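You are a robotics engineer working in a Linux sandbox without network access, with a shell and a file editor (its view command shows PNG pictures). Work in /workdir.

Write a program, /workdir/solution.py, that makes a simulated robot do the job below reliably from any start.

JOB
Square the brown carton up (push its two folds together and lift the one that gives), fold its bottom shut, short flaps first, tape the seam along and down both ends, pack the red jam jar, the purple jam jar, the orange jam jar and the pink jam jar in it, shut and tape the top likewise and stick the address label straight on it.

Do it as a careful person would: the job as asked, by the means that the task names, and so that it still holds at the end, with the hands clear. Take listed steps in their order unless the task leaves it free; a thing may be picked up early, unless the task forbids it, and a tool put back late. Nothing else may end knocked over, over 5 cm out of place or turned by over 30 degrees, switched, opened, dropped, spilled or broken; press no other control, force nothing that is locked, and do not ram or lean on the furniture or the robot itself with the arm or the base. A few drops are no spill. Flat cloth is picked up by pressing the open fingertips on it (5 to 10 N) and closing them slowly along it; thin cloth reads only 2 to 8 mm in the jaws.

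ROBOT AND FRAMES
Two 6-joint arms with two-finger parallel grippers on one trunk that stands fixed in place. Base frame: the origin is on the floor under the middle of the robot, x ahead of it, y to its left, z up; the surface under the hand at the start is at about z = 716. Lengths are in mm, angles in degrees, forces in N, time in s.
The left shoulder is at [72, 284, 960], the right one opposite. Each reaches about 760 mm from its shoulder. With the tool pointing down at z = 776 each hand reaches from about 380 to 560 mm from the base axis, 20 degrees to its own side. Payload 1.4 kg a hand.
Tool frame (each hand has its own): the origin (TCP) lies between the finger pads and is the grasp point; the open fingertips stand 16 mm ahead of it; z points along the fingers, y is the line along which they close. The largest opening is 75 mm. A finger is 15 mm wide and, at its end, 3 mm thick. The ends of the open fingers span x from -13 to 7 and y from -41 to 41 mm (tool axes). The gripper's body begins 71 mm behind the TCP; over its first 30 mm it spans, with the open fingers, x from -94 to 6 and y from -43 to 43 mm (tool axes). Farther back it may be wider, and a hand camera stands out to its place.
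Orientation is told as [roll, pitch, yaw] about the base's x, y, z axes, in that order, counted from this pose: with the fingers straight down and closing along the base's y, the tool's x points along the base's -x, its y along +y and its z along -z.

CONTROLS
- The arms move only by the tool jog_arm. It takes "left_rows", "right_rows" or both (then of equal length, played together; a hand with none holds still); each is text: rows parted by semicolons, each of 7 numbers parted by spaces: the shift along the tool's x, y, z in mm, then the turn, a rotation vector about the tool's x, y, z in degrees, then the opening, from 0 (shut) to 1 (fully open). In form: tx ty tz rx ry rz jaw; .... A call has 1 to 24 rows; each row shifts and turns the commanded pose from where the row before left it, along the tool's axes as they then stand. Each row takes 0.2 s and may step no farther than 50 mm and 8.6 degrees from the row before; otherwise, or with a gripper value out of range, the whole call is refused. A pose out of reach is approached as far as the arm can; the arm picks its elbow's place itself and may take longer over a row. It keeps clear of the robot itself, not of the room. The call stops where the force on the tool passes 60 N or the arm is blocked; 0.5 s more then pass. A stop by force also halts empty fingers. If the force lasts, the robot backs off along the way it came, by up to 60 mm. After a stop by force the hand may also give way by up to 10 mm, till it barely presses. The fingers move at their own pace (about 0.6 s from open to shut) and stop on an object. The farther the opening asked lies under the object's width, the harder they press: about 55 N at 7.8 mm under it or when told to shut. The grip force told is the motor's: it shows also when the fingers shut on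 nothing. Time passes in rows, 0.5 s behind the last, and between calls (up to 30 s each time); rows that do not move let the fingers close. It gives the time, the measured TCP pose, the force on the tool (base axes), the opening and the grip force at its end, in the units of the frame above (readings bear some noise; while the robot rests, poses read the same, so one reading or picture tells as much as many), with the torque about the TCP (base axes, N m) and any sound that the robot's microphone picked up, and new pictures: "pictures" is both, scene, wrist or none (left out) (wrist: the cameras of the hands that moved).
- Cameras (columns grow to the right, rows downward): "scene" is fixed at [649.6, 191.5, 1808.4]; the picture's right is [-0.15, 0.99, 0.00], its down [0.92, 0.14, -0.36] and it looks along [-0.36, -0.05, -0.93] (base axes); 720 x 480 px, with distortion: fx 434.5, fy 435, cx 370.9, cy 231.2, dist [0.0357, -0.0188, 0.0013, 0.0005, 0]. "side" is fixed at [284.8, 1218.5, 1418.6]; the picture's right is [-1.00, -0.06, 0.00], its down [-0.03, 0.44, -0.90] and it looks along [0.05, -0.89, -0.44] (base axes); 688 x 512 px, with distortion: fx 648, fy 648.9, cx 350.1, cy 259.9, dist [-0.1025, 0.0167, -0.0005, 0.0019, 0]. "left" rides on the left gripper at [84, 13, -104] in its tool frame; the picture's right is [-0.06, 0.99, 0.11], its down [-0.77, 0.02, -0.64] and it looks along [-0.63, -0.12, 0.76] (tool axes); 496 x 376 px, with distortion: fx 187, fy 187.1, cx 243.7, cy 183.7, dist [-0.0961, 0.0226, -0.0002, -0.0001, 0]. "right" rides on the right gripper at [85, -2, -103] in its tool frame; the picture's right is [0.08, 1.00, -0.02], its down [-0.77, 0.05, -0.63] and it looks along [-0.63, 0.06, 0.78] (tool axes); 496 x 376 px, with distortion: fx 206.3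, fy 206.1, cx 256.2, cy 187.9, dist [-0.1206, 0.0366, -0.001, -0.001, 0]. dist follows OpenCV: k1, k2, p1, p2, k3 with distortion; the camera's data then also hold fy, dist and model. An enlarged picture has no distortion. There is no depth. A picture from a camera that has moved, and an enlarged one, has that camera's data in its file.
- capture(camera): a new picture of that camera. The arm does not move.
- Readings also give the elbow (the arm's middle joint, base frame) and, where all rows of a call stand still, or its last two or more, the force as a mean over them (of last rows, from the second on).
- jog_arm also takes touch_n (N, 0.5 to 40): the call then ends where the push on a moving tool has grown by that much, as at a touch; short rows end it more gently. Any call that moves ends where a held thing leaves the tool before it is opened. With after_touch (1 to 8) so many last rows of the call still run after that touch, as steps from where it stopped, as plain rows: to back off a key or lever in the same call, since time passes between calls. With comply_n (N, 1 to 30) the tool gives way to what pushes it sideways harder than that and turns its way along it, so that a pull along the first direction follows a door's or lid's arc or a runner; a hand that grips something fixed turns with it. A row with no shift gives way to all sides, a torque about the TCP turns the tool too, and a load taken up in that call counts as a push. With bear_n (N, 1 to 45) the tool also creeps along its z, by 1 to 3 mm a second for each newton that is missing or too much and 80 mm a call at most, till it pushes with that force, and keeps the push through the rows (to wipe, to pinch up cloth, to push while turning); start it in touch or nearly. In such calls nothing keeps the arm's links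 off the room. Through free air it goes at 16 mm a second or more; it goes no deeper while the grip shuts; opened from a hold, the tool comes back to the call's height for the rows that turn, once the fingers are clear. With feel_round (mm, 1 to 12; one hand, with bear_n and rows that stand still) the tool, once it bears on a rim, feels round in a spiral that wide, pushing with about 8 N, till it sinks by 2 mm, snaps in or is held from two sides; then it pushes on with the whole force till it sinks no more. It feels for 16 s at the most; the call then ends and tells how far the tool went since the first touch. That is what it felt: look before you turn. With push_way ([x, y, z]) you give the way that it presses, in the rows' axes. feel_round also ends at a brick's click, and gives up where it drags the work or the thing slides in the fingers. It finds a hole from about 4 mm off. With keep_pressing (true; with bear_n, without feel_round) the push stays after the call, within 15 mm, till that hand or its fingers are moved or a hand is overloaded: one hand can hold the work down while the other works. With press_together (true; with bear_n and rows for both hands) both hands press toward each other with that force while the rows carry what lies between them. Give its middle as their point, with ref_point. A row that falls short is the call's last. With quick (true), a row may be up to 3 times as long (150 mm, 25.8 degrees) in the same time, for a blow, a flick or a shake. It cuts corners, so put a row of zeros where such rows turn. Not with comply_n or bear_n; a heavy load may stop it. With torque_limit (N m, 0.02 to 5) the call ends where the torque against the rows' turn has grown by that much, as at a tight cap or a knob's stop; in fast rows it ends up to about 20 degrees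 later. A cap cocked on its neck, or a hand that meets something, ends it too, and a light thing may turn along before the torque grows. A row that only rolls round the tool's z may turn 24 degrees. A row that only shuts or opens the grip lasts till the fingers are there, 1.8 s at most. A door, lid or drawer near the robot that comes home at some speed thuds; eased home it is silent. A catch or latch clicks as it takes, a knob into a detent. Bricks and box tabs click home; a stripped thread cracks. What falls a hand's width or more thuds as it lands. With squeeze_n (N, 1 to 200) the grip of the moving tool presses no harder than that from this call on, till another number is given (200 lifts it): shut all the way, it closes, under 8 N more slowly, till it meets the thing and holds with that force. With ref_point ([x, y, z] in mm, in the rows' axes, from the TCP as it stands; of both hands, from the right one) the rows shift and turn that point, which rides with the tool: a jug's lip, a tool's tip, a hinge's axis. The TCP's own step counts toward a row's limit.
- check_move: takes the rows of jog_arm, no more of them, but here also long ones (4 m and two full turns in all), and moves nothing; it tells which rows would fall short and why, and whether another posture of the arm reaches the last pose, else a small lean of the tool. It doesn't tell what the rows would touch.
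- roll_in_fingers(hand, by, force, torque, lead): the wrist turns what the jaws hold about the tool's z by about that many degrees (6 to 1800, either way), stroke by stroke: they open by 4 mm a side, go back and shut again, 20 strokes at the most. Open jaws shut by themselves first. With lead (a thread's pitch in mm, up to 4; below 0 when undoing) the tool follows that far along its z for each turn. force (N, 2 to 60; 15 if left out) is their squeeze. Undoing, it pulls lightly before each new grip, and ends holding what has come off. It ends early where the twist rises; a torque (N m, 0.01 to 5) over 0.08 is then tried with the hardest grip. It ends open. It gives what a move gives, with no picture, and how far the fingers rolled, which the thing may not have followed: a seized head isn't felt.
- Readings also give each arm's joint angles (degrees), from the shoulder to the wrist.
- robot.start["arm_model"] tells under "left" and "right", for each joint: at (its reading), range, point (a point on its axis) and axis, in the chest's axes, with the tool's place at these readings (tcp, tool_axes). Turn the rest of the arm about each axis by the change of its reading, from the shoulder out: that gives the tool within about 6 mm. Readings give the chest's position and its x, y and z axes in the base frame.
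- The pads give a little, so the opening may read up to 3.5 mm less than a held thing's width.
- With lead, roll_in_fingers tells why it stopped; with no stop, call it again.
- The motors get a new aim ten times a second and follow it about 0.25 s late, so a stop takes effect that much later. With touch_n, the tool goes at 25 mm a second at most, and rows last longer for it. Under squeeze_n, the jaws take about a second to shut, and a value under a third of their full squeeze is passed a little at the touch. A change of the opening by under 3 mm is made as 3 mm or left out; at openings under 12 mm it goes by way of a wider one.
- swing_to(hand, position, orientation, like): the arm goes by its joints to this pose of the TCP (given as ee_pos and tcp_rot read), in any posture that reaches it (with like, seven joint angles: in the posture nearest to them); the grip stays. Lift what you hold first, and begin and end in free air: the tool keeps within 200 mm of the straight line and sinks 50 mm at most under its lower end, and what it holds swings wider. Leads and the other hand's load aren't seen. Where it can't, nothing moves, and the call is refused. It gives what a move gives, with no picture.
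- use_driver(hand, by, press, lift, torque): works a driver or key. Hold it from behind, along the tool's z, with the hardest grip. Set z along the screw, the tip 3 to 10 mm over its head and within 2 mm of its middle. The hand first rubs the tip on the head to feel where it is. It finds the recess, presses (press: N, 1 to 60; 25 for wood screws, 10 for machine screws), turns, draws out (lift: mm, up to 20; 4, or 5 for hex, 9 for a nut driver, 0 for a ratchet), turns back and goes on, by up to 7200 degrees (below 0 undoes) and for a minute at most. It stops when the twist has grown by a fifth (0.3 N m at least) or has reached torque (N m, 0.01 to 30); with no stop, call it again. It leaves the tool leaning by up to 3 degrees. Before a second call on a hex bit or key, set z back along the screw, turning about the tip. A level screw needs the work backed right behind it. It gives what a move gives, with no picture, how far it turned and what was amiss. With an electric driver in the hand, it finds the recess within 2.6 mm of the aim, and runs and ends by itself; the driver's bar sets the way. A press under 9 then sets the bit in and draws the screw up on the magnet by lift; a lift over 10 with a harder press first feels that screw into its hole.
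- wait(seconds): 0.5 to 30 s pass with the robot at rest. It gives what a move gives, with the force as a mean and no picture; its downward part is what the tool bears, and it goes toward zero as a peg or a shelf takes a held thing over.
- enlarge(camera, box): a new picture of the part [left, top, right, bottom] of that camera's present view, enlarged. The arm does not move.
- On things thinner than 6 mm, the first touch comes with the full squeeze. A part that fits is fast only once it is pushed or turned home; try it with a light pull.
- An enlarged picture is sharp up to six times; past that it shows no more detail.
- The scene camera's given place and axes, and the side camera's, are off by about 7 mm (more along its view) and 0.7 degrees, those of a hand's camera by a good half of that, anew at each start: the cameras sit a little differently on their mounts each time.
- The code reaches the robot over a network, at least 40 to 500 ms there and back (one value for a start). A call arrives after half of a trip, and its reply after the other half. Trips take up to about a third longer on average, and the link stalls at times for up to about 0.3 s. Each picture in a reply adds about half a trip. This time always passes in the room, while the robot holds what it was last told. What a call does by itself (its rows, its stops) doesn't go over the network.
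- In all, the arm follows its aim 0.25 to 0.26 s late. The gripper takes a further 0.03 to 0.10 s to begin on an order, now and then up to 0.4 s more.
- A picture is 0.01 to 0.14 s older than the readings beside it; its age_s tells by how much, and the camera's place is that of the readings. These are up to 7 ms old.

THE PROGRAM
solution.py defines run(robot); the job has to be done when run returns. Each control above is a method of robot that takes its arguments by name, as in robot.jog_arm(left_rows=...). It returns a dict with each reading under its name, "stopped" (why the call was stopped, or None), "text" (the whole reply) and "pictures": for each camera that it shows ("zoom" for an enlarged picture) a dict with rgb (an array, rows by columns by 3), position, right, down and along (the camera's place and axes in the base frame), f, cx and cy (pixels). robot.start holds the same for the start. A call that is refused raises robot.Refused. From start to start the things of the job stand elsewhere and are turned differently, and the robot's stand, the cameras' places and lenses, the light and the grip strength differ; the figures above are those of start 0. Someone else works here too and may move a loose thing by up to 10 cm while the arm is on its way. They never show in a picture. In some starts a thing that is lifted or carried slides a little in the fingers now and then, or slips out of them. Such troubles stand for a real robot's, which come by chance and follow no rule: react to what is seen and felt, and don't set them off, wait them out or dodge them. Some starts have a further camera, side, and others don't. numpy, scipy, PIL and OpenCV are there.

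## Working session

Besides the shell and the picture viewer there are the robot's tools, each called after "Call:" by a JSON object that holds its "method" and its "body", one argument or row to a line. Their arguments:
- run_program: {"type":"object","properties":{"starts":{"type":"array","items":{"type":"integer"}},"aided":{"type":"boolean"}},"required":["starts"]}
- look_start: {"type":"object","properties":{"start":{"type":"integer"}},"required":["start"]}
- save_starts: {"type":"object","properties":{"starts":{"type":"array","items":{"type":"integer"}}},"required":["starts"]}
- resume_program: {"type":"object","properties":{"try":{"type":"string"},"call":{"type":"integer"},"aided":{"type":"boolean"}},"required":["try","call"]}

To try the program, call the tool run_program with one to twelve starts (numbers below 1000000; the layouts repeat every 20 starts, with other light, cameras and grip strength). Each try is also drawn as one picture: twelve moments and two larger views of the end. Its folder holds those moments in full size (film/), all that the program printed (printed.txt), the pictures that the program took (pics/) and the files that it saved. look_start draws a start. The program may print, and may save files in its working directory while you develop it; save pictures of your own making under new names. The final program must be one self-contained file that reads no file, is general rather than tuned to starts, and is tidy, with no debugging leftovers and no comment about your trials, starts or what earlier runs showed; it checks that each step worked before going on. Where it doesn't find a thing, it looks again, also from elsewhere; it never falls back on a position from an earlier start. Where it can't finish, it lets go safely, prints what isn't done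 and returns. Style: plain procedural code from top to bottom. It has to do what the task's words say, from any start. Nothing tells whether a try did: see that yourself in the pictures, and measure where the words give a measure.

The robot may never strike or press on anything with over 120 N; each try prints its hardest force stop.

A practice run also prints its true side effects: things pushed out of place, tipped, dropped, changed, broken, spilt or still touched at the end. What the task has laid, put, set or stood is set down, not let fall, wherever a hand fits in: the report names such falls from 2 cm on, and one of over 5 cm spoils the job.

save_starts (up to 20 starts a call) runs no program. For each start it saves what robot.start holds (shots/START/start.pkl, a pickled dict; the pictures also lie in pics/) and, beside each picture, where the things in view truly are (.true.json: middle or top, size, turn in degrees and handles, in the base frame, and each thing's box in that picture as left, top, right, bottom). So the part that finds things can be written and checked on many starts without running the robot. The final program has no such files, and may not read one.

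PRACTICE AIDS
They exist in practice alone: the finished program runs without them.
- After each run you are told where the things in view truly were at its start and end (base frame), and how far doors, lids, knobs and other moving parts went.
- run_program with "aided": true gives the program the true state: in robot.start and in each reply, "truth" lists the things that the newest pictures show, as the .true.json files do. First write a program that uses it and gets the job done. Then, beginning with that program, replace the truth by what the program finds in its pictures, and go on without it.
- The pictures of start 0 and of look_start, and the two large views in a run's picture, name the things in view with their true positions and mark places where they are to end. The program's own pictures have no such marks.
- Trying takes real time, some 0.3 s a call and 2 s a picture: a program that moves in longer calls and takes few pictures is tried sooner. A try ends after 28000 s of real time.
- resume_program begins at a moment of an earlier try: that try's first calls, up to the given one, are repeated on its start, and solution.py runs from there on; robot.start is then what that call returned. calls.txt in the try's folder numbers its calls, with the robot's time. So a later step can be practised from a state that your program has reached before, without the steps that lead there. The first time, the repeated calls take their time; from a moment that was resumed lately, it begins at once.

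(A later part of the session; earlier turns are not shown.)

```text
truly, parts that move: brown carton left bottom flap turns from 90 (shut) to 0 (open) degrees: 0 at the start, 0 to 100.7 on the way, 89.7 at the end; brown carton front bottom flap turns from 90 (shut) to 0 (open) degrees: 0 at the start, -0.1 to 90.3 on the way, 90 at the end; brown carton left wall turns from 90 (shut) to 0 (open) degrees: 2 at the start, 2 to 101.1 on the way, 90.2 at the end; brown carton back bottom flap turns from 90 (shut) to 0 (open) degrees: 0 at the start, -66.8 to 90.3 on the way, 90 at the end; soap bar drawer slides from 0 (shut) to 270 (open) mm: 0 at the start, 0 to 0 on the way, 0 at the end; brown carton right bottom flap turns from 90 (shut) to 0 (open) degrees: -0 at the start, -1.7 to 100.5 on the way, 89.7 at the end; brown carton left top flap turns from 90 (shut) to 0 (open) degrees: 0 at the start, -1.5 to 101.3 on the way, 89.8 at the end; brown carton back wall turns from 90 (shut) to 0 (open) degrees: 178 at the start, 45 to 178 on the way, 89.7 at the end
The carton is packed, taped and labelled.

start 83: the program ran to its end; ended at 476 s after 227 calls; force stops 0; side effects: none; picture: runs/093_start83/film.png
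truly, at the start (base frame, mm): jam jar middle [354.0, -365.0, 765.0], turned 19.0 degrees; brown carton inside top [303.0, 29.0, 805.0], turned -114.0 degrees; jam jar middle [258.0, -346.0, 765.0], turned 100.0 degrees; jam jar middle [233.0, -450.0, 765.0], turned -85.0 degrees; jam jar middle [310.0, -451.0, 765.0], turned -69.0 degrees; address label middle [369.0, 367.0, 802.0], turned -103.0 degrees; brown carton left bottom flap middle [276.0, 69.0, 735.0], turned to 0.0 degrees (shut 90.0, open 0.0); brown carton front bottom flap middle [263.0, 47.0, 728.0], turned to 0.0 degrees (shut 90.0, open 0.0); brown carton left wall middle [352.0, 36.0, 735.0], turned to 2.0 degrees (shut 90.0, open 0.0); brown carton back bottom flap middle [203.0, -90.0, 737.0], turned to 0.0 degrees (shut 90.0, open 0.0); brown carton back top flap middle [361.0, -159.0, 737.0], turned to 0.0 degrees (shut 90.0, open 0.0); brown carton right wall middle [272.0, -148.0, 731.0], turned to 2.0 degrees (shut 90.0, open 0.0); brown carton back wall middle [282.0, -125.0, 737.0], turned to 178.0 degrees (shut 90.0, open 0.0); jar tray middle [278.0, -410.0, 733.0], turned -106.0 degrees; brown carton left top flap middle [427.0, 3.0, 735.0], turned to 0.0 degrees (shut 90.0, open 0.0); brown carton right bottom flap middle [196.0, -115.0, 731.0], turned to -0.0 degrees (shut 90.0, open 0.0)
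truly, at the end (base frame, mm): jam jar middle [343.0, -389.0, 757.0], turned 9.0 degrees; brown carton inside top [330.0, 55.0, 805.0], turned -70.0 degrees; jam jar middle [258.0, -346.0, 765.0], turned 101.0 degrees; jam jar middle [233.0, -450.0, 765.0], turned -85.0 degrees; jam jar middle [310.0, -451.0, 765.0], turned -69.0 degrees; address label middle [369.0, 367.0, 802.0], turned -103.0 degrees; brown carton back bottom flap middle [344.0, -95.0, 784.0], turned to -31.1 degrees (shut 90.0, open 0.0); brown carton right bottom flap middle [351.0, -122.0, 745.0], turned to 0.6 degrees (shut 90.0, open 0.0); brown carton back wall middle [420.0, -68.0, 765.0], turned to 167.4 degrees (shut 90.0, open 0.0); brown carton right wall middle [429.0, -94.0, 745.0], turned to 12.6 degrees (shut 90.0, open 0.0); brown carton back top flap middle [501.0, -39.0, 765.0], turned to -0.6 degrees (shut 90.0, open 0.0); brown carton right top flap middle [506.0, -65.0, 745.0], turned to 0.8 degrees (shut 90.0, open 0.0); jar tray middle [278.0, -410.0, 733.0], turned -106.0 degrees; brown carton front bottom flap middle [289.0, 40.0, 728.0], turned to 0.4 degrees (shut 90.0, open 0.0); brown carton left bottom flap middle [283.0, 67.0, 748.0], turned to 0.5 degrees (shut 90.0, open 0.0); brown carton left wall middle [360.0, 95.0, 748.0], turned to 12.6 degrees (shut 90.0, open 0.0)
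truly, parts that move: brown carton left bottom flap turns from 90 (shut) to 0 (open) degrees: 0 at the start, 0 to 1.7 on the way, 0.5 at the end; brown carton front bottom flap turns from 90 (shut) to 0 (open) degrees: 0 at the start, -3.6 to 2.3 on the way, 0.4 at the end; brown carton left wall turns from 90 (shut) to 0 (open) degrees: 2 at the start, 2 to 63.6 on the way, 12.6 at the end; brown carton back bottom flap turns from 90 (shut) to 0 (open) degrees: 0 at the start, -79.8 to 0.1 on the way, -31.1 at the end; brown carton back top flap turns from 90 (shut) to 0 (open) degrees: 0 at the start, -0.8 to 0.5 on the way, -0.6 at the end; brown carton right wall turns from 90 (shut) to 0 (open) degrees: 2 at the start, 2 to 63.6 on the way, 12.6 at the end; brown carton back wall turns from 90 (shut) to 0 (open) degrees: 178 at the start, 116.4 to 178 on the way, 167.4 at the end; brown carton left top flap turns from 90 (shut) to 0 (open) degrees: 0 at the start, -0.8 to 0.4 on the way, -0.7 at the end
Could not square the carton up: the carton was not found.
Could not square the carton up: the carton was not found.
Could not square the carton up: the carton was not found.
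Could not stand the carton up: the flap was missed.
Could not stand the carton up: the flap was missed.
Could not stand the carton up: row 1 (row 1: the arm would meet the robot's body; short by 2.0 mm and 6.0 degrees).
Could not stand the carton up: the flap was missed.
Not done: stand the carton up, shut and tape the bottom, turn the carton over, set the carton straight, pack the red jam jar, pack the purple jam jar, pack the orange jam jar, pack the pink jam jar, shut and tape the top, put the tape gun back, stick the label on.

start 81: the program ran to its end; ended at 1064 s after 626 calls; force stops 0; side effects: none; picture: runs/093_start81/film.png
truly, at the start (base frame, mm): brown carton middle [471.0, -79.0, 725.0], turned -97.0 degrees; jam jar middle [461.0, -507.0, 761.0], turned -11.0 degrees; brown carton inside top [430.0, -74.0, 802.0], turned -97.0 degrees; jam jar middle [385.0, -395.0, 761.0], turned -39.0 degrees; jam jar middle [359.0, -484.0, 761.0], turned 137.0 degrees; jam jar middle [467.0, -445.0, 761.0], turned 53.0 degrees; address label middle [544.0, 339.0, 799.0], turned -69.0 degrees; jar tray middle [420.0, -450.0, 730.0], turned -25.0 degrees; brown carton right bottom flap middle [369.0, -243.0, 728.0], turned to -0.0 degrees (shut 90.0, open 0.0); brown carton back bottom flap middle [368.0, -218.0, 734.0], turned to 0.0 degrees (shut 90.0, open 0.0); brown carton right wall middle [451.0, -253.0, 728.0], turned to 2.0 degrees (shut 90.0, open 0.0); brown carton back wall middle [454.0, -228.0, 734.0], turned to 178.0 degrees (shut 90.0, open 0.0); label feeder middle [568.0, 348.0, 761.0], turned -69.0 degrees; red tape gun middle [478.0, 178.0, 753.0], turned -3.0 degrees; brown carton right top flap middle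 [532.0, -263.0, 728.0], turned to -0.0 degrees (shut 90.0, open 0.0); brown carton back top flap middle [539.0, -238.0, 734.0], turned to 0.0 degrees (shut 90.0, open 0.0)
truly, at the end (base frame, mm): brown carton middle [469.0, -110.0, 773.0], turned -150.0 degrees; jam jar middle [454.0, 10.0, 763.0], turned 1.0 degrees; brown carton inside top [430.0, -43.0, 731.0], turned -150.0 degrees; jam jar middle [489.0, -50.0, 763.0], turned 81.0 degrees; jam jar middle [375.0, -36.0, 763.0], turned 77.0 degrees; jam jar middle [410.0, -96.0, 763.0], turned 173.0 degrees; address label middle [416.0, -16.0, 824.0], turned -59.0 degrees; hand towel middle [260.0, -883.0, 884.0], its own corners [[99.0, -1104.0, 884.0], [398.0, -1112.0, 884.0], [414.0, -670.0, 884.0], [116.0, -662.0, 884.0]], 100% lying open; soap bar drawer middle [293.0, -821.0, 779.0], slid to 0.0 (shut 0.0, open 270.0)
truly, parts that move: brown carton right bottom flap turns from 90 (shut) to 0 (open) degrees: -0 at the start, -0.2 to 100.1 on the way, 89.7 at the end; brown carton back bottom flap turns from 90 (shut) to 0 (open) degrees: 0 at the start, -75.7 to 90.3 on the way, 90 at the end; brown carton right wall turns from 90 (shut) to 0 (open) degrees: 2 at the start, 2 to 135 on the way, 90.5 at the end; brown carton back wall turns from 90 (shut) to 0 (open) degrees: 178 at the start, 45 to 178 on the way, 89.5 at the end; brown carton right top flap turns from 90 (shut) to 0 (open) degrees: -0 at the start, -3 to 100.9 on the way, 89.9 at the end; brown carton back top flap turns from 90 (shut) to 0 (open) degrees: 0 at the start, -0.7 to 90.3 on the way, 90.2 at the end; soap bar drawer slides from 0 (shut) to 270 (open) mm: 0 at the start, 0 to 0 on the way, 0 at the end; brown carton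 front bottom flap turns from 90 (shut) to 0 (open) degrees: 0 at the start, -0.2 to 90.3 on the way, 90 at the end
The carton is packed, taped and labelled.
```

```bash
cd /workdir; cat src/f_square.py; dev/f 093 83 1 40 5
```

```text
# ---------------------------------------------------------------- keeping track of the carton

def note_carton(numbers):
    S["carton"], S["things"]["carton"] = numbers, list(zip(*carton_slabs(numbers)))


def relocated(view, numbers):
    """The carton's numbers after a search for its shape all round the place where it was."""
    seen, found = from_above(view, card), []
    for turned in range(-40, 41, 8):
        trial = numbers + turned * np.eye(15)[YAW]
        inside = distance_inside(covered(view, carton_slabs(trial), 0))
        weights = np.where(inside > 0, np.where(inside < 20, 1, 0.4), -1.0 * (inside > -20)).astype(np.float32)
        _, score, _, (j, i) = cv2.minMaxLoc(cv2.matchTemplate(np.pad(seen, 45), weights, cv2.TM_CCORR))
        trial[:2] += vec(i - 45, j - 45) * CELL * (view["eye"][2] - numbers[2]) / (view["eye"][2] - S["table"])
        found.append((score, *trial))
    return vec(*max(found)[1:])


def see_carton(robot, doubt, cameras=(), free=HANDS, others=()):
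    """Measures the carton's numbers that are in doubt, starting from the known ones and from other guesses.
    If it is not plain to see, the free hands make way and look as well."""
    def fitted(guess):
        return fit(views, brown, carton_slabs, guess, doubt, (24, 14, 8, 5, 4))

    for enough, blur, angle in ((0.55, 4, 0), (0.42, 5.5, 12), (0.42, 7, 0)):
        middle = carton_slabs(S["carton"])[0].mean(axis=0)
        views = [look(robot, "scene", middle, 300)] + [look(robot, camera) for camera in cameras]
        fits = [fitted(guess) for guess in (S["carton"], *others)]
        if max(share for *_, share in fits) < 0.8:
            fits += [fitted(fitted(relocated(views[0], guess))[0]) for guess in (S["carton"], *others[:1])]
        numbers, cover, share = max(fits, key=lambda found: found[2] + 0.025 * (found is fits[0]))
        tell_carton(views, numbers, doubt, cover, [f[2] for f in fits])  #DEV
        if share > enough and cover[0, 0] + cover[1, 1] < blur ** 2:
            return note_carton(numbers)
        cameras = free
        swing(robot, **{hand: watching(hand, middle, angle if hand == "left" else -angle) for hand in free})
    raise Trouble("the carton was not found")


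def see_lying(robot):
    """The frame of the carton that lies on its front wall."""
    see_carton(robot, vec(20, 20, 0, 8, 0, 0, 20 * (S["carton"][SKEW] > 5), 0, 2, 10, 2, 0, 2, 2, 2))
    return lying(carton_place(), 0)


def carton_place():
    return S["carton"][[0, 1, YAW]]


# ---------------------------------------------------------------- squaring up

NEAR_PAD = vec(0, 37.5, 6)


def face_holder(force):
    return [hold("left", vec(75, 25, 9), lean(X, 40, -Y - X), 0.0, -UP * force)]


def flap_lifter(angle, force):
    """The open right hand with its near pad against the edge of the upper layer's long flap."""
    inward, onward = vec(0, cos(angle), -sin(angle)), vec(0, sin(angle), cos(angle))
    push = force * (inward * np.interp(angle, (10, 45), (1, 0.1)) + onward * np.interp(angle, (0, 4, 25), (-0.4, 0.4, 1.7)))
    return [hold("right", vec(160, -HALF_HIGH, 9.5) - FLAP * inward, lean(Y, 14 + angle / 3, X), 1.0, push, NEAR_PAD)]


def layer_holder(x, force):
    return [hold("left", vec(x, -111, CARD), axes(vec(0.4, 0.68, -1), 0.15 * Y - X), 0.0, -UP * force)]


def fold_pusher(angle):
    push = vec(-np.interp(angle, (10, 45), (11, 6)), 0, np.interp(angle, (2, 14, 40), (0, 2, 0)))
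    return [hold("right", vec(100 + 150 * cos(angle), -100, 150 * sin(angle) - 5), lean(-X, 15, -Y), 0.0, push)]


def wall_pusher(angle, force):
    part = np.interp(angle, (40, 90), (0, 1))
    point = 100 * X + (150 - 20 * part) * vec(cos(angle), 0, sin(angle)) - (1 - part) * vec(5, 0, 12) - 15 * Y
    push = force * (part * vec(-sin(angle), 0, cos(angle)) - 1.5 * (1 - part) * X)
    return [hold("right", point, lean(-X, 36, 0.5 * X - Y), 0.0, push)]


def squaring_place(places=grid(np.arange(420, 540, 10), np.arange(-90, 240, 10), np.arange(-110, -69, 5))):
    """The best of some places for squaring the flat carton up, and the room there."""
    bulk = grid(np.linspace(-100, 250, 9), np.linspace(-124, 124, 7), [15], [0])
    bulk = np.vstack([bulk * (1, 1, 0.3, 1), *[grid([-103 - rise], np.linspace(-120, 120, 7), [rise], [-8]) for rise in (30, 58, 80, 106)]])
    stages = [face_holder(20) + shifted(flap_lifter(0, 0), -12 * Y), face_holder(20) + flap_lifter(70, 0),
              layer_holder(78, 22) + shifted(fold_pusher(2), 16 * X), fold_pusher(75), layer_holder(30, 22)]
    return best_place(places, bulk, stages, ("carton",), norm((places - carton_place()) * (1, 1, 3)) / 60)


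def drag_flat(robot):
    """Slides the flat carton under two fingertips to where both hands can work on it."""
    def fingers(place, down=0.0, onward=vec(0, 0, 0), up=0.0):
        points, ahead = placed(np.array([place, place + onward / 10]), np.array([(-70, 25, 8, 0), (215, 25, 8, 0)]))[..., :3]
        lengths = norm(ahead - points)[:, None] + 0.2
        pushes = down * (0.4 + lengths / lengths.max()) * (0.66 * (ahead - points) / lengths - UP)
        return [tip(hand, point + UP * up, outward(hand, point), 0.0, push) for hand, point, push in zip(HANDS, points, pushes)]

    goal, most = squaring_place()
    log("flat goal", fm(goal), round(most))  #DEV
    for _ in range(4):
        if squaring_place(carton_place()[None])[1] > min(most - 5, 15):
            return
        swing(robot, *fingers(carton_place(), up=60))
        see_lying(robot)
        start = carton_place()
        stages = [fingers(start, up=30), fingers(start), fingers(start, 4)]
        stages += [fingers(place, 6, goal - start) for place in np.linspace(start, goal, 6)]
        move(robot, *map(list, zip(*stages, fingers(goal, 4), fingers(goal), fingers(goal, up=60))), step=10)
        note_carton(np.r_[goal[:2], S["carton"][2], goal[2], S["carton"][TIP:]])
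        see_lying(robot)


def open_folds(robot):
    """Bends up a flap of the upper layer, pins the lower layer there, and pushes the far fold in and up."""
    beside = shifted(flap_lifter(0, 0), -12 * Y)
    hover = shifted(face_holder(0) + beside, 45 * UP)
    frame = approach(robot, lying(carton_place(), 0), hover, see_lying)
    work(robot, frame, hover, face_holder(0) + beside, face_holder(20) + beside)
    work(robot, frame, flap_lifter(0, 0), *[flap_lifter(angle, 4) for angle in (0, *sweep(4, 66))], step=7, or_less=True)
    peek(robot, "lifted")  #DEV
    work(robot, frame, face_holder(20) + flap_lifter(52, 0), face_holder(0) + shifted(flap_lifter(45, 0), vec(0, -15, 15)),
         shifted(face_holder(0) + flap_lifter(45, 0), vec(0, 0, 70)))
    S["carton"][BOTTOM][2] = -34
    beside = shifted(fold_pusher(2), 16 * X)
    hover = shifted(layer_holder(78, 0), 0, 50) + shifted(beside, 45 * UP)
    frame = approach(robot, see_lying(robot), hover, see_lying)
    work(robot, frame, hover, layer_holder(78, 0) + beside, layer_holder(78, 22) + shifted(fold_pusher(2), -3 * UP))
    peek(robot, "pinned")  #DEV
    work(robot, frame, *map(fold_pusher, sweep(2, 75)), step=7)
    peek(robot, "opened")  #DEV
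    work(robot, frame, layer_holder(78, 22) + shifted(fold_pusher(65), 70 * X), layer_holder(78, 0), shifted(layer_holder(78, 0), 0, 50))
    S["carton"][SKEW] = 28


def set_creases(robot):
    """Pushes the half-open carton far over and holds it there, so that it springs back to square."""
    skew = S["carton"][SKEW]
    beside = shifted(wall_pusher(skew, 0), 35 * X)
    hover = shifted(layer_holder(30, 0), 0, 50) + shifted(beside, 30 * UP)
    frame = approach(robot, lying(carton_place(), 0), hover, see_lying)
    work(robot, frame, hover, layer_holder(30, 0) + beside, layer_holder(30, 22) + wall_pusher(skew, 0))
    work(robot, frame, *[wall_pusher(angle, 4) for angle in sweep(skew, 140)])
    peek(robot, "over")  #DEV
    robot.wait(seconds=25)
    work(robot, frame, *[wall_pusher(angle, 2) for angle in sweep(132, 84)], shifted(wall_pusher(75, 0), 60 * X))
    work(robot, frame, layer_holder(30, 0), shifted(layer_holder(30, 0), 0, 50))
    S["carton"][SKEW] = 88


def square_up(robot):
    for _ in range(8):
        see_lying(robot)
        if S["carton"][SKEW] > 78:
            return
        if S["carton"][SKEW] > 17:
            set_creases(robot)
        else:
            drag_flat(robot)
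            open_folds(robot)
    raise Trouble("the carton does not stay square")
[61] gun (346.3,215.7,-2.2) 0.84 0.90 0.20
[62] label (367.9,366.0,-12.5) 0.91 1.00
[62] tray (0.92,276.00,-408.00,-15.00,196.00)
[63] spot (400,-30,36) 29
[63] park (552,372,72) 30
[63] ===== 1 lay the tape gun ready 132
[68] gun (346.4,215.7,-2.2) 0.84 0.90 0.20
[73] @ taken gun (352,214,789) y-2 t1 in hand (9,-1,-1)
[80] @ laid gun (553,381,755) y72 t0 g59.7 []
[80] ===== 2 square the carton up 185
[81] see 1 (340,14,729) y-113 sk2 (0,0,0,0) (0.83) 
[81] flat goal (450,-60,-70) 20
[83] see 1 (340,14,729) y-113 sk2 (0,0,0,0) (0.85)
[87] see 1 (359,-6,729) y-110 sk2 (0,0,0,0) (0.00,0.91)
[90] see 1 (357,-5,729) y-109 sk2 (0,0,0,0) (0.80,0.80)
[94] see 1 (364,-23,729) y-98 sk2 (0,0,1,0) (0.00,0.97)
[96] see 1 (363,-23,729) y-97 sk2 (0,0,1,0) (1.00)
[99] see 1 (371,-44,729) y-84 sk2 (0,0,2,0) (0.03,0.99)
[101] see 1 (371,-44,729) y-84 sk2 (0,0,2,0) (0.92)
[104] see 1 (388,-53,729) y-77 sk2 (0,0,3,0) (0.21,0.97)
[106] see 1 (388,-53,729) y-77 sk2 (0,0,3,0) (0.99)
[112] @ lifted (388,-56,729) y-76 t-1 r0 sk2 (1,_,-1,-1) L(428,-120,11) F(1,-2,-21) g0 R(397,-215,104) F(2,2,4) g75
[115] see 1 (389,-54,729) y-76 sk2 (0,0,4,0) (1.00)
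[118] see 1 (388,-55,729) y-76 sk2 (0,0,3,0) (1.00)
[122] @ pinned (388,-56,729) y-76 sk2 (1,_,-1,-1) L(291,-157,3) F(1,0,-23) g0 R(360,-331,14) F(-1,3,-12) g0
[125] @ opened (384,-11,730) y-73 t2 r0 sk64 (1,1,-1,_) L(288,-130,3) F(1,-1,-25) g0 R(322,-202,143) F(-1,3,0) g0
[127] see 1 (384,-10,729) y-72 sk22 (0,1,3,1) (0.53,0.98)
[129] see 1 (384,-10,729) y-72 sk22 (0,1,3,1) (0.97)
[134] @ over (366,67,729) y-71 t-1 r0 sk24 (_,1,-1,_) L(274,-68,-1) F(1,-1,-29) g0 R(365,-10,80) F(0,0,-1) g0
[138] see 1 (385,23,729) y-72 sk86 (0,1,3,1) (0.17,0.24)
[144] see 3 (394,-3,729) y-73 sk78 (0,1,3,1) (0.17,0.18)
[148] see 3 (386,-66,729) y-73 sk86 (0,3,3,1) (0.15,0.29)
[149] TROUBLE the carton was not found square_up:1405 see_lying:1294 see_carton:1289
[154] see 1 (384,-63,729) y-72 sk86 (0,1,3,1) (0.30,0.40)
[158] see 3 (385,-67,729) y-72 sk93 (0,1,3,1) (0.18,0.21)
[162] see 3 (386,-66,729) y-73 sk86 (0,3,3,1) (0.17,0.31)
```

```bash
cd /workdir && python3 dev/tr.py 093/83 120 137; grep -h "@ over\|@ opened\|@ pinned" runs/09[0-3]_start*/log.txt | cut -c1-150 | head -5; cat src/a_arm.py src/b_motion.py
```

```text
120 l (-12,-138,38) aim (-13,-138,37) F (0,0,-1) r (189,-100,41) aim (191,-100,39) F (0,-0,-1)
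121 l (0,-119,-3) aim (-64,-142,-86) F (0,1,-23) r (186,-95,7) aim (175,-100,-9) F (-3,0,-12)
123 l (0,-119,-3) aim (-64,-142,-86) F (1,1,-23) r (163,-102,48) aim (116,-113,66) F (-8,0,5)
124 l (-27,-115,-4) aim (-64,-142,-86) F (2,1,-25) r (52,-100,136) aim (39,-103,140) F (-3,0,-0)
126 l (-14,-135,32) aim (-13,-138,37) F (-1,-1,2) r (158,-100,127) aim (158,-100,125) F (0,-0,-1)
128 l (-98,-129,35) aim (-97,-129,37) F (-0,-1,1) r (150,6,69) aim (150,7,68) F (-0,-0,-0)
130 l (-99,-129,34) aim (-97,-129,37) F (-0,-0,1) r (150,7,69) aim (150,8,68) F (-0,-0,-0)
131 l (-91,-113,-4) aim (-150,-141,-75) F (2,1,-31) r (125,5,35) aim (115,6,38) F (-1,0,-0)
132 l (-91,-113,-7) aim (-150,-141,-75) F (2,1,-29) r (-10,-6,130) aim (-10,-4,132) F (0,0,0)
133 l (-91,-113,-7) aim (-150,-141,-75) F (2,1,-29) r (-124,-11,74) aim (-123,-11,71) F (-0,-0,-1)
136 l (-91,-113,-7) aim (-150,-141,-75) F (2,1,-29) r (75,4,124) aim (75,3,122) F (-0,0,-1)
137 l (-97,-129,35) aim (-97,-129,37) F (-0,-0,1) r (74,4,124) aim (75,3,122) F (-0,-0,-1)
[99] @ pinned (524,148,720) y-83 t0 r0 sk2 (-0,0,-36,0)(1,nan,-0,nan) L(413,61,-0) F(2,0,-24) g0 R(456,-124,5) F(-0,2,-4) g0
[102] @ opened (524,150,720) y-83 t0 r0 sk83 (-0,5,-35,0)(nan,1,-0,nan) L(413,63,-0) F(2,-0,-24) g0 R(439,21,146) F(-1,2,0) g0
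[112] @ over (528,151,721) y-82 t0 r0 sk135 (0,1,-35,0)(1,1,-0,nan) L(409,111,-1) F(2,-0,-24) g0 R(505,135,102) F(3,10,-10) g0
[735] @ over (31,3,88) y0 t46 [870.0, 949.0] L(430,53,226) F(1,-1,-0) g0 R(109,-630,323) F(-0,0,0) g0
[106] @ pinned (469,-20,728) y-74 t-0 r0 sk2 (-0,0,-36,0)(nan,1,nan,nan) L(373,-125,2) F(2,-0,-23) g0 R(448,-297,3) F(-0,2,-3) g0
"""Squares up a carton, tapes its bottom, packs four jam jars, tapes its top and sticks the label on."""
import itertools
import math
import re

import cv2
import numpy as np
from scipy.optimize import least_squares
from scipy.spatial.transform import Rotation

HANDS = ("left", "right")
X, Y, UP = np.eye(3)
S = {}      # what is known of the robot and the work


class Trouble(Exception):
    """A step that could not be done."""


# ---------------------------------------------------------------- geometry

def vec(*parts):
    return np.array(parts, float)


def norm(v):
    return np.linalg.norm(v, axis=-1)


def unit(v):
    return v / np.maximum(norm(v), 1e-9)[..., None]


def sin(angle):
    return np.sin(np.radians(angle))


def cos(angle):
    return np.cos(np.radians(angle))


def atan(y, x):
    return np.degrees(np.arctan2(y, x))


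def wrap(angle, period=360.0):
    return (angle + period / 2) % period - period / 2


def rotvec(R):
    return np.degrees(cv2.Rodrigues(R)[0].ravel())


def from_rotvec(v):
    return cv2.Rodrigues(np.radians(v))[0]


def turn(axis, angle):
    return from_rotvec(unit(axis) * angle)


def about(k, angles):
    """Rotations about the k-th axis, one for each angle."""
    R = np.zeros(np.shape(angles) + (3, 3))
    i, j, c, s = (k + 1) % 3, (k + 2) % 3, cos(angles), sin(angles)
    R[..., k, k], R[..., i, i], R[..., j, j], R[..., j, i], R[..., i, j] = 1, c, c, s, -s
    return R


def axes(z, x):
    """Tool axes with the fingers along z and the tool's x nearest to the given way."""
    z = unit(z)
    x = unit(x - z * (x @ z))
    return np.column_stack([x, np.cross(z, x), z])


def lean(way, angle, x):
    """Tool axes with the fingers turned by an angle from straight down toward a level way."""
    return axes(unit(way) * sin(angle) - UP * cos(angle), x)


def box_gap(spheres, middle, A, half):
    """The least distance from balls (x, y, z, radius) to a box."""
    d = np.abs((spheres[..., :3] - middle) @ A) - half
    return (norm(np.maximum(d, 0)) + np.minimum(d.max(axis=-1), 0) - spheres[..., 3]).min(axis=-1)


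def balls_gap(one, other):
    one, other = one[..., :, None, :], other[..., None, :, :]
    return (norm(one[..., :3] - other[..., :3]) - one[..., 3] - other[..., 3]).min(axis=(-1, -2))


# ---------------------------------------------------------------- the arms

DOWN_POSE = np.diag([-1.0, 1.0, -1.0])
BASE = {"left": vec(60, 300, 960), "right": vec(60, -300, 960)}
LOWEST, HIGHEST = vec(-140, -88, 16, -88, 2, -118), vec(140, 118, 175, 88, 178, 118)
SPRINGS = vec(80, 80, 80, 10, 10, 10)       # N m for a radian that a joint gives
FINGERTIP = vec(0, 0, 16)
BEAM = (vec(30, 0, 862), vec(140, 410, 32))
EMPTY = (np.zeros((0, 4)), 0 * UP, FINGERTIP)       # a hand's load: its balls, the force that bears it, and where
HAND_BALLS = np.array([(0, 0, 4, 10), (-10, 0, -20, 18), (-16, 0, -46, 23), (-48, 0, -44, 22), (-78, 0, -56, 22),
                       (-12, 26, -75, 19), (-12, -26, -75, 19), (-76, 26, -75, 19), (-76, -26, -75, 19),
                       (-44, 0, -105, 32), (-44, 0, -140, 31), (-44, 0, -172, 31),
                       (25, 0, -118, 10), (55, 0, -118, 10), (91, 0, -116, 22)], float)
WRIST_BALLS = np.array([(68, 0, -4, 32), (67, 0, 20, 32), (27, 0, 60, 32), (0, 0, 74, 46)], float)
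FOREARM_BALLS = np.array([(10, 0, 35, 38), (10, 0, 70, 33), (0, 0, 125, 39), (0, 40, 195, 40), (0, -40, 195, 40), (-48, 26, 233, 47), (-48, -26, 233, 47)], float)
ARM, LIMB = slice(19, 34), slice(34)        # which balls cover an arm without and with its hand


def other(hand):
    return HANDS[hand == "left"]


def joints(hand, p, R):
    """Joint angles for a tool pose; out of reach, the elbow is told beyond its limit."""
    origin, tilt = S["base"][hand]
    w = (p - 166.3 * R[..., 2] - 44 * R[..., 0] - origin) @ tilt
    swivel = atan(w[..., 1], w[..., 0])
    A = about(2, -swivel) @ tilt.T @ R
    pitch = atan(-A[..., 0, 2], -A[..., 2, 2])
    side = np.degrees(np.arcsin(np.clip(A[..., 1, 2], -1, 1)))
    B = DOWN_POSE @ about(0, -side) @ about(1, -pitch) @ A
    r, h = np.hypot(w[..., 0], w[..., 1]) - 20 + 74 * sin(pitch), w[..., 2] + 74 * cos(pitch)
    d = np.hypot(r, h)
    bend = np.degrees(np.arccos(np.clip((d * d - 264 ** 2 - 252.24 ** 2) / (2 * 264 * 252.24), -1, 1)))
    shoulder = atan(r, h) - atan(252.24 * sin(bend), 264 + 252.24 * cos(bend))
    elbow = bend + 13.76 - np.maximum(d - 516.24, 0) / 4
    return np.stack([swivel, shoulder, elbow, 180 + pitch - shoulder - elbow, 90 - side, atan(B[..., 1, 0], B[..., 0, 0])], axis=-1)


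def links(hand, q):
    """The elbow, and the places and axes of the forearm's end, the wrist and the tool."""
    origin, tilt = S["base"][hand]
    swivel = tilt @ about(2, q[..., 0])
    elbow = origin + 20 * swivel[..., 0] + 264 * (swivel @ about(1, q[..., 1]))[..., 2]
    F = swivel @ about(1, q[..., 1] + q[..., 2] - 180)
    knuckle, A = elbow + F @ vec(60, 0, -245), F @ about(1, q[..., 3])
    wrist = knuckle - 74 * A[..., 2]
    R = A @ about(0, 90 - q[..., 4]) @ DOWN_POSE @ about(2, q[..., 5])
    return elbow, (knuckle, F), (wrist, A), (wrist + 166.3 * R[..., 2] + 44 * R[..., 0], R)


def forward(hand, q):
    return links(hand, q)[3]


def margin(q):
    """Degrees left to the nearest joint limit."""
    return np.minimum(q - LOWEST, HIGHEST - q).min(axis=-1)


def carried(origin, A, local):
    """Balls (x, y, z, radius) given in a frame, told in the room's axes."""
    middles = origin[..., None, :] + local[:, :3] @ np.swapaxes(A, -1, -2)
    return np.concatenate([middles, np.broadcast_to(local[:, 3:], middles.shape[:-1] + (1,))], axis=-1)


def balls(hand, q, jaw=0.0):
    """Balls that cover a hand, its arm, and what it holds."""
    elbow, forearm, wrist, tool = links(hand, q)
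    spread = vec(0, 37 * jaw, 0, 0)
    parts = [carried(*tool, np.vstack([HAND_BALLS[:4] + spread, HAND_BALLS[:4] - spread, HAND_BALLS[4:]])),
             carried(*wrist, WRIST_BALLS), carried(*forearm, FOREARM_BALLS)]
    parts += [carried(elbow + t * (BASE[hand] - elbow), np.eye(3), vec(0, 0, 0, 44)[None]) for t in (0.2, 0.4, 0.6, 0.8)]
    return np.concatenate(parts + [carried(*tool, S["load"][hand][0])], axis=-2)


def jacobian(hand, q, at):
    """Metres for a radian that a point of the tool moves with each joint."""
    p, R = forward(hand, q[..., None, :] + 0.01 * np.eye(7, 6))
    point = p + R @ at
    return (point[..., :6, :] - point[..., 6:, :]) / 1000 / math.radians(0.01)


def give(hand, q, push, at):
    """By how much the soft joints give when a point of the tool pushes with a force."""
    return np.degrees(jacobian(hand, q, at) @ push / SPRINGS)


def misread(hand, q):
    """By how much the joints' true angles differ from the motors': an offset, and the play that the arm's weight takes up."""
    _, (knuckle, _), (wrist, A), (p, R) = links(hand, q)
    palm = p + R @ vec(-36, 0, -100)
    levers = [(np.cross(UP, palm - hinge) * axis).sum(axis=-1) for hinge, axis in ((knuckle, A[..., 1]), (wrist, -A[..., 0]), (wrist, R[..., 2]))]
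    return S["offsets"][hand] + 0.25 * np.tanh(np.stack(levers, axis=-1) / vec(10, 12, 6)) @ np.eye(6)[3:]


def rectified(hand, p, R):
    """A pose told by the robot, moved along with the arm's true base."""
    origin, tilt = S["base"][hand]
    return origin + tilt @ (p - BASE[hand]), tilt @ R


def motor_angles(hand):
    R = Rotation.from_euler("xyz", S["reading"][hand + "_tcp_rot"], degrees=True).as_matrix() @ DOWN_POSE
    return joints(hand, *rectified(hand, vec(*S["reading"][hand + "_ee_pos"]), R))


def posture(hand):
    q = motor_angles(hand)
    return q + misread(hand, q)


def pose(hand):
    return forward(hand, posture(hand))


def fingertip(hand, at=FINGERTIP):
    p, R = pose(hand)
    return p + R @ at


def opening(hand):
    return S["reading"][hand + "_finger_gap"]


def felt(hand, at=FINGERTIP):
    """The force with which a point of the tool pushes, from how far the joints give."""
    q = posture(hand)
    return np.linalg.lstsq(jacobian(hand, q, at) / SPRINGS[:, None], np.radians(S["aim"][hand][:6] - q), rcond=None)[0]


# ---------------------------------------------------------------- moving

def strides(hand, track, step, degrees):
    """How many rows each piece of a track of joint angles needs."""
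    p, R = forward(hand, track[:, :6])
    turned = np.degrees(np.arccos(np.clip(((R[1:] * R[:-1]).sum(axis=(1, 2)) - 1) / 2, -1, 1)))
    return np.maximum(norm(np.diff(p, axis=0)) / step, turned / degrees)


def between(track, places):
    return np.column_stack([np.interp(places, range(len(track)), column) for column in track.T])


def allowance(hand, q):
    """What to add to true joint angles to have the motors' aims."""
    return give(hand, q, *S["load"][hand][1:]) - misread(hand, q)


def in_rows(tracks):
    """Tracks cut into steps that fit a row, each with the motors' aims put before it."""
    full = {}
    for hand, track in tracks.items():
        track = np.vstack([S["aim"][hand], track])
        motors = np.clip(track[:, :6] + allowance(hand, track[:, :6]), LOWEST, HIGHEST)
        full[hand] = np.column_stack([np.vstack([S["sent"][hand], motors[1:]]), track])
    counts = np.ceil(np.max([strides(hand, track, 48, 8.3) for hand, track in full.items()], axis=0) + 1e-6)
    places = np.concatenate([i + np.arange(1, n + 1) / n for i, n in enumerate(counts)])
    check_tracks(full)  #DEV
    return {hand: between(track, places) for hand, track in full.items()}


def play(robot, tracks, or_less=False):
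    """Plays tracks of true joint angles and openings. It goes on past a few rows that fall only a little short."""
    shortfall = 0.0
    while min(map(len, tracks.values())):
        tracks = in_rows(tracks)
        done, stop, missed = send(robot, {hand: np.array_split(track, math.ceil(len(track) / 24))[0] for hand, track in tracks.items()})
        shortfall += missed
        if shortfall > 40 and not or_less:
            raise Trouble(stop)
        if shortfall > 40:
            return
        tracks = {hand: track[done:, 6:] for hand, track in tracks.items()}


def send(robot, tracks):
    """Makes one call and keeps count of where the motors were sent. Tells how many rows ran, what stopped them, and how badly."""
    rows = {}
    for hand, track in tracks.items():
        p, R = forward(hand, np.vstack([S["sent"][hand], track[:, :6]]))
        steps = [(*(p[i + 1] - p[i]) @ R[i], *rotvec(R[i].T @ R[i + 1]), jaw) for i, jaw in enumerate(track[:, 12])]
        rows[hand + "_rows"] = ";".join(" ".join("%.4f" % number for number in step) for step in steps)
    S["reading"] = reply = robot.jog_arm(**rows)
    S["heard"] += re.findall(r"\w+", reply.get("heard") or "")
    short = {hand: reply[key] for hand in HANDS for key in reply if key.startswith(hand + " hand out of reach")}
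    stop, missed = reply["stopped"] or " ".join(short.values()), math.inf if reply["stopped"] else 4.0 * len(short)
    row = re.search(r"row (\d+)", stop)
    for hand, track in tracks.items():
        track = track[:max(int(row.group(1)), 1)] if row else track
        (a, b), (A, B) = forward(hand, np.vstack([S["sent"][hand], track[:, :6]])[-2:])
        S["sent"][hand], S["aim"][hand] = np.split(track[-1], [6])
        missing = re.search(r"short by ([\d.]+) mm and ([\d.]+)", short.get(hand, ""))
        if missing:
            length, angle = map(float, missing.groups())
            S["sent"][hand] = joints(hand, b + unit(a - b) * length, B @ turn(rotvec(B.T @ A), angle))
            missed += length + angle
        if "measured one" in stop:
            S["sent"][hand] = motor_angles(hand)
        S["unsure"][hand] += 1
        if missing or reply["stopped"]:
            S["unsure"][hand] = math.inf
            take_aim(hand, track[-1, 12])
    after_call(reply)  #DEV
    return len(track), stop, missed


def take_aim(hand, jaw):
    """Goes on from where the motors were last sent."""
    S["aim"][hand] = np.r_[S["sent"][hand] - allowance(hand, S["sent"][hand]), jaw]


def renew_aim(robot, hand):
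    """Tells an arm in free air its whole pose, since after many calls or a stop the count of its steps is no longer exact."""
    (origin, tilt), (p, R) = S["base"][hand], forward(hand, S["sent"][hand])
    orientation = Rotation.from_matrix(tilt.T @ R @ DOWN_POSE).as_euler("xyz", degrees=True)
    was = [fingertip(one) for one in (hand, other(hand))]  #DEV
    try:
        S["reading"] = robot.swing_to(hand=hand, position=(BASE[hand] + (p - origin) @ tilt).tolist(), orientation=orientation.tolist(),
                                      like=S["reading"][hand + "_joint angles"])
        log("   renew", hand[0], S["unsure"][hand], *[fm(fingertip(one) - p, 1) for one, p in zip((hand, other(hand)), was)])  #DEV
        S["unsure"][hand] = 0
    except robot.Refused as refusal:
        print("The %s arm keeps its count for now: %s" % (hand, refusal))


def named(left, right):
    return {hand: part for hand, part in zip(HANDS, (left, right)) if part is not None}


def off_beam(hand, q, jaw):
    return box_gap(balls(hand, np.array([q, q + allowance(hand, q)]), jaw or 0.0), *beam(hand)).min(axis=0) / 2 - 1


def arms_gap(postures):
    """The room between the arms as their control reckons it; it lets the hands themselves come close."""
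    one, two = (balls(hand, q + allowance(hand, q), jaw) - (*S["base"][hand][0] - BASE[hand], 0) for hand, q, jaw in postures)
    return np.minimum(balls_gap(one[..., ARM, :], two[..., LIMB, :]), balls_gap(one[..., LIMB, :], two[..., ARM, :]))


def off_arm(hand, q, jaw, beside):
    return arms_gap([(hand, q, jaw or 0.0), (other(hand), beside[:6], beside[6])]) / 2 - 7


def leaned_off(R, wanted):
    """Tool axes near R at which nothing that is wanted is below zero."""
    nudges = np.array([about(k, angle) for k, angle in ((0, 0.1), (1, 0.1), (2, 0.1), (2, 0))])
    for _ in range(40):
        lack = (np.minimum(wanted(nudges @ R), 0) ** 2).sum(axis=1)
        if lack[3] < 0.5:
            break
        R = turn(lack[3] - lack[:3], 1.0) @ R
    leaned(DEV["hand"], _)  #DEV
    return R


def state_of(hand, way, beside=None):
    """Joint angles and opening for a waypoint (position, axes, opening); an opening of None stays as it is.
    The tool leans about its fingertips where it has to, to keep off the beam and off the other arm in a given state."""
    jaw = S["aim"][hand][6] if way[2] is None else way[2]

    def solved(R):
        return np.clip(joints(hand, way[0] + (way[1] - R) @ FINGERTIP, R), LOWEST - 4, HIGHEST + 4)

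    def wanted(R):
        q = solved(R)
        apart = [] if beside is None or hand in S["taken"] else [off_arm(hand, q, jaw, beside)]
        return np.column_stack([off_beam(hand, q, jaw), *apart])

    DEV["hand"] = hand  #DEV
    return np.r_[solved(leaned_off(way[1], wanted)), jaw]


def move(robot, left=None, right=None, step=15.0, degrees=6.0, or_less=False):
    """Moves the hands together along straight lines through their waypoints."""
    ways = {hand: way if isinstance(way, list) else [way] for hand, way in named(left, right).items()}
    states, starts, tracks = dict(S["aim"]), dict(S["aim"]), {hand: [] for hand in ways}
    for i in range(max(map(len, ways.values()))):
        pairs = {}
        for hand, way in ways.items():
            p, R, jaw = way[min(i, len(way) - 1)]
            pairs[hand] = np.array([starts[hand], state_of(hand, (p, R, starts[hand][6] if jaw is None else jaw))])
            starts[hand] = pairs[hand][1]
        n = math.ceil(max(strides(hand, pair, step, degrees)[0] for hand, pair in pairs.items()) + 1e-6)
        for k, (hand, pair) in itertools.product(np.arange(1, n + 1) / n, pairs.items()):
            (a, b), (A, B) = forward(hand, pair[:, :6])
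            states[hand] = state_of(hand, (a + (b - a) * k, A @ from_rotvec(rotvec(A.T @ B) * k), pair[1, 6]), states[other(hand)])
            tracks[hand].append(states[hand])
    play(robot, tracks, or_less)


def grip(robot, left=None, right=None):
    play(robot, {hand: [np.r_[S["aim"][hand][:6], jaw]] for hand, jaw in named(left, right).items()})


def beam(hand):
    """A box round the robot's beam, both where it is and where an arm's control takes it to be."""
    shift = S["base"][hand][0] - BASE[hand] if hand else 0 * X
    return BEAM[0] + shift / 2, np.eye(3), BEAM[1] + np.abs(shift) / 2


def room(spheres, hand=None, but=()):
    """The distances from balls to the table, the robot's beam and each known thing."""
    boxes = [beam(hand)] + [box for name, parts in S["things"].items() if name not in but for box in parts]
    return np.array([(spheres[..., 2] - spheres[..., 3]).min(axis=-1) - S["table"]] + [box_gap(spheres, *box) for box in boxes])


def stays_clear(gaps, spheres, distance=22):
    """Whether a way keeps a good distance from everything, except near ends that lie closer."""
    gone = np.r_[0, np.cumsum(norm(np.diff(spheres[..., :3], axis=0)).max(axis=1))]
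    asked = np.minimum(np.minimum(gaps[..., :1] + gone / 8, gaps[..., -1:] + (gone[-1] - gone) / 8) - 3, distance)
    return (gaps >= asked).all()


def route(hand, start, goal, beside=None, distance=22):
    """Postures between which the arm can swing freely from start to goal, or None."""
    jaw = max(start[6], goal[6])

    def gaps(spheres):
        return room(spheres, hand) if beside is None else np.vstack([room(spheres, hand), balls_gap(spheres, beside) - 15])

    def free(a, b):
        spheres = balls(hand, np.linspace(a, b, 3 + int(np.abs(b - a).max() / 2))[:, :6], jaw)
        return stays_clear(gaps(spheres), spheres, distance)

    if free(start, goal):
        return np.array([start, goal])
    chance = np.random.default_rng(0)
    nodes = start + (goal - start) * chance.uniform(-0.3, 1.3, (500, 1)).clip(0, 1)
    nodes[:, :6] += chance.normal(size=(500, 6)) * chance.uniform(3, 35, (500, 1))
    p, R = forward(hand, np.array([start, goal])[:, :6])
    nodes[:8, :6] = np.vstack([joints(hand, p + UP * rise, R) for rise in (40, 80, 130, 200)])
    nodes[8:10, :6] = [(end[0], 10, 70, 60, 90, end[5]) for end in (start, goal)]
    kept = (margin(nodes[:, :6]) > 5) & (gaps(balls(hand, nodes[:, :6], jaw)).min(axis=0) > distance)
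    nodes, plain = np.vstack([start, goal, nodes[kept][:200]]), 2 + kept[:10].sum()
    length = norm((nodes[:, None] - nodes)[..., :6] * vec(1.5, 1.5, 1.2, 1, 1, 0.7)) + 10
    length[:plain, :plain] *= 0.6
    cost, paths, offers = {0: 0.0}, {0: [0]}, np.full(length.shape, np.inf)
    offers[0, 2:] = (length[0] + 1.5 * length[1])[2:]
    for _ in range(1200):
        i, j = np.unravel_index(offers.argmin(), offers.shape)
        if np.isinf(offers[i, j]):
            break
        offers[i, j] = np.inf
        if free(nodes[i], nodes[j]):
            cost[j], paths[j] = cost[i] + length[i, j], paths[i] + [j]
            if free(nodes[j], goal):
                return nodes[paths[j] + [1]]
            offers[j] = cost[j] + length[j] + 1.5 * length[1]
            offers[:, [1, *paths]] = np.inf
    return route(hand, start, goal, beside, distance - 12) if distance > 0 else None


def follow(robot, routes, step):
    """Plays routes of equal length at an even pace."""
    spent = np.r_[0, np.cumsum(np.max([strides(h, r, step, 7.5) for h, r in routes.items()], axis=0) + 1e-6)]
    places = np.interp(np.linspace(0, spent[-1], 1 + math.ceil(spent[-1]))[1:], spent, range(len(spent)))
    play(robot, {hand: between(track, places) for hand, track in routes.items()})
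    for hand in routes:
        if S["unsure"][hand] > 15:
            renew_aim(robot, hand)


def evenly(postures):
    gone = np.r_[0, np.cumsum(norm(np.diff(postures, axis=0)) + 1e-6)]
    return between(postures, np.interp(np.linspace(0, gone[-1], 120), gone, range(len(gone))))


def swing(robot, left=None, right=None, step=42.0):
    """Takes the hands through free air to a waypoint each, round all known things and each other."""
    goals = {hand: state_of(hand, way) for hand, way in named(left, right).items()}
    if len(goals) == 2:
        routes = {hand: route(hand, S["aim"][hand], goal) for hand, goal in goals.items()}
        if all(found is not None for found in routes.values()):
            routes = {hand: evenly(found) for hand, found in routes.items()}
            spheres = [balls(hand, track[:, :6], track[:, 6].max()) for hand, track in routes.items()]
            if stays_clear(balls_gap(*spheres) - 15, np.concatenate(spheres, axis=1)):
                return follow(robot, routes, step)
    for order in itertools.permutations(goals):
        states, routes = dict(S["aim"]), {}
        for hand in order:
            still = states[other(hand)]
            routes[hand] = route(hand, states[hand], goals[hand], balls(other(hand), still[:6], still[6]))
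            states[hand] = goals[hand]
        if all(found is not None for found in routes.values()):
            for hand in order:
                follow(robot, {hand: evenly(routes[hand])}, step)
            return
    raise Trouble("no free way for the arm")


SPARE = vec(5, 5, 14, 6, 12, 4)


def slack(q):
    """For each joint, the degrees left to its limits beyond what is kept spare."""
    return np.minimum(q - LOWEST - SPARE, HIGHEST - q - SPARE.clip(0, 8))


def tip(hand, point, R, jaw=None, push=0 * UP, at=FINGERTIP):
    """A waypoint that puts a point of the hand at a place, pushing with a force.
    The tool leans off R if the reach or the beam needs it; a hand that carries something also leans away from the other arm."""
    def postures(R):
        q = joints(hand, point - R @ at, R)
        return q, q + give(hand, q, push, at)

    def wanted(R):
        q, asked = postures(R)
        apart = [off_arm(hand, asked, jaw, S["aim"][other(hand)]) - 2.5] if hand in S["taken"] else []
        return np.column_stack([slack(q), margin(asked + allowance(hand, asked)) - 2, off_beam(hand, asked, jaw) - 2, *apart])

    DEV["hand"] = hand  #DEV
    return (*forward(hand, postures(leaned_off(R, wanted))[1]), jaw)


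def outward(hand, point):
    """Tool axes that lean away from the arm's base, the more the farther off a point is."""
    way = (point - BASE[hand]) * (1, 1, 0)
    return lean(way, np.interp(norm(way), (400, 600), (0, 30)), -way)


def aside(hand, jaw=None):
    """A waypoint beside the robot, out of the cameras' way."""
    return (*forward(hand, vec(80 if hand == "left" else -80, 0, 90, 65, 90, 0)), jaw)


def wake(robot):
    S.update(reading=robot.start, heard=[], things={}, table=718.0, aim={}, taken={}, unsure=dict.fromkeys(HANDS, 0))
    S["base"] = {hand: (BASE[hand], np.eye(3)) for hand in HANDS}
    S["offsets"] = {hand: np.zeros(6) for hand in HANDS}
    S["mount"] = {camera: np.zeros(6) for camera in (*HANDS, "scene")}
    S["load"] = {hand: EMPTY for hand in HANDS}
    S["sent"] = {hand: motor_angles(hand) for hand in HANDS}
    S["tint"] = {}
    for hand in HANDS:
        take_aim(hand, min(opening(hand) / 75, 1.0))
```

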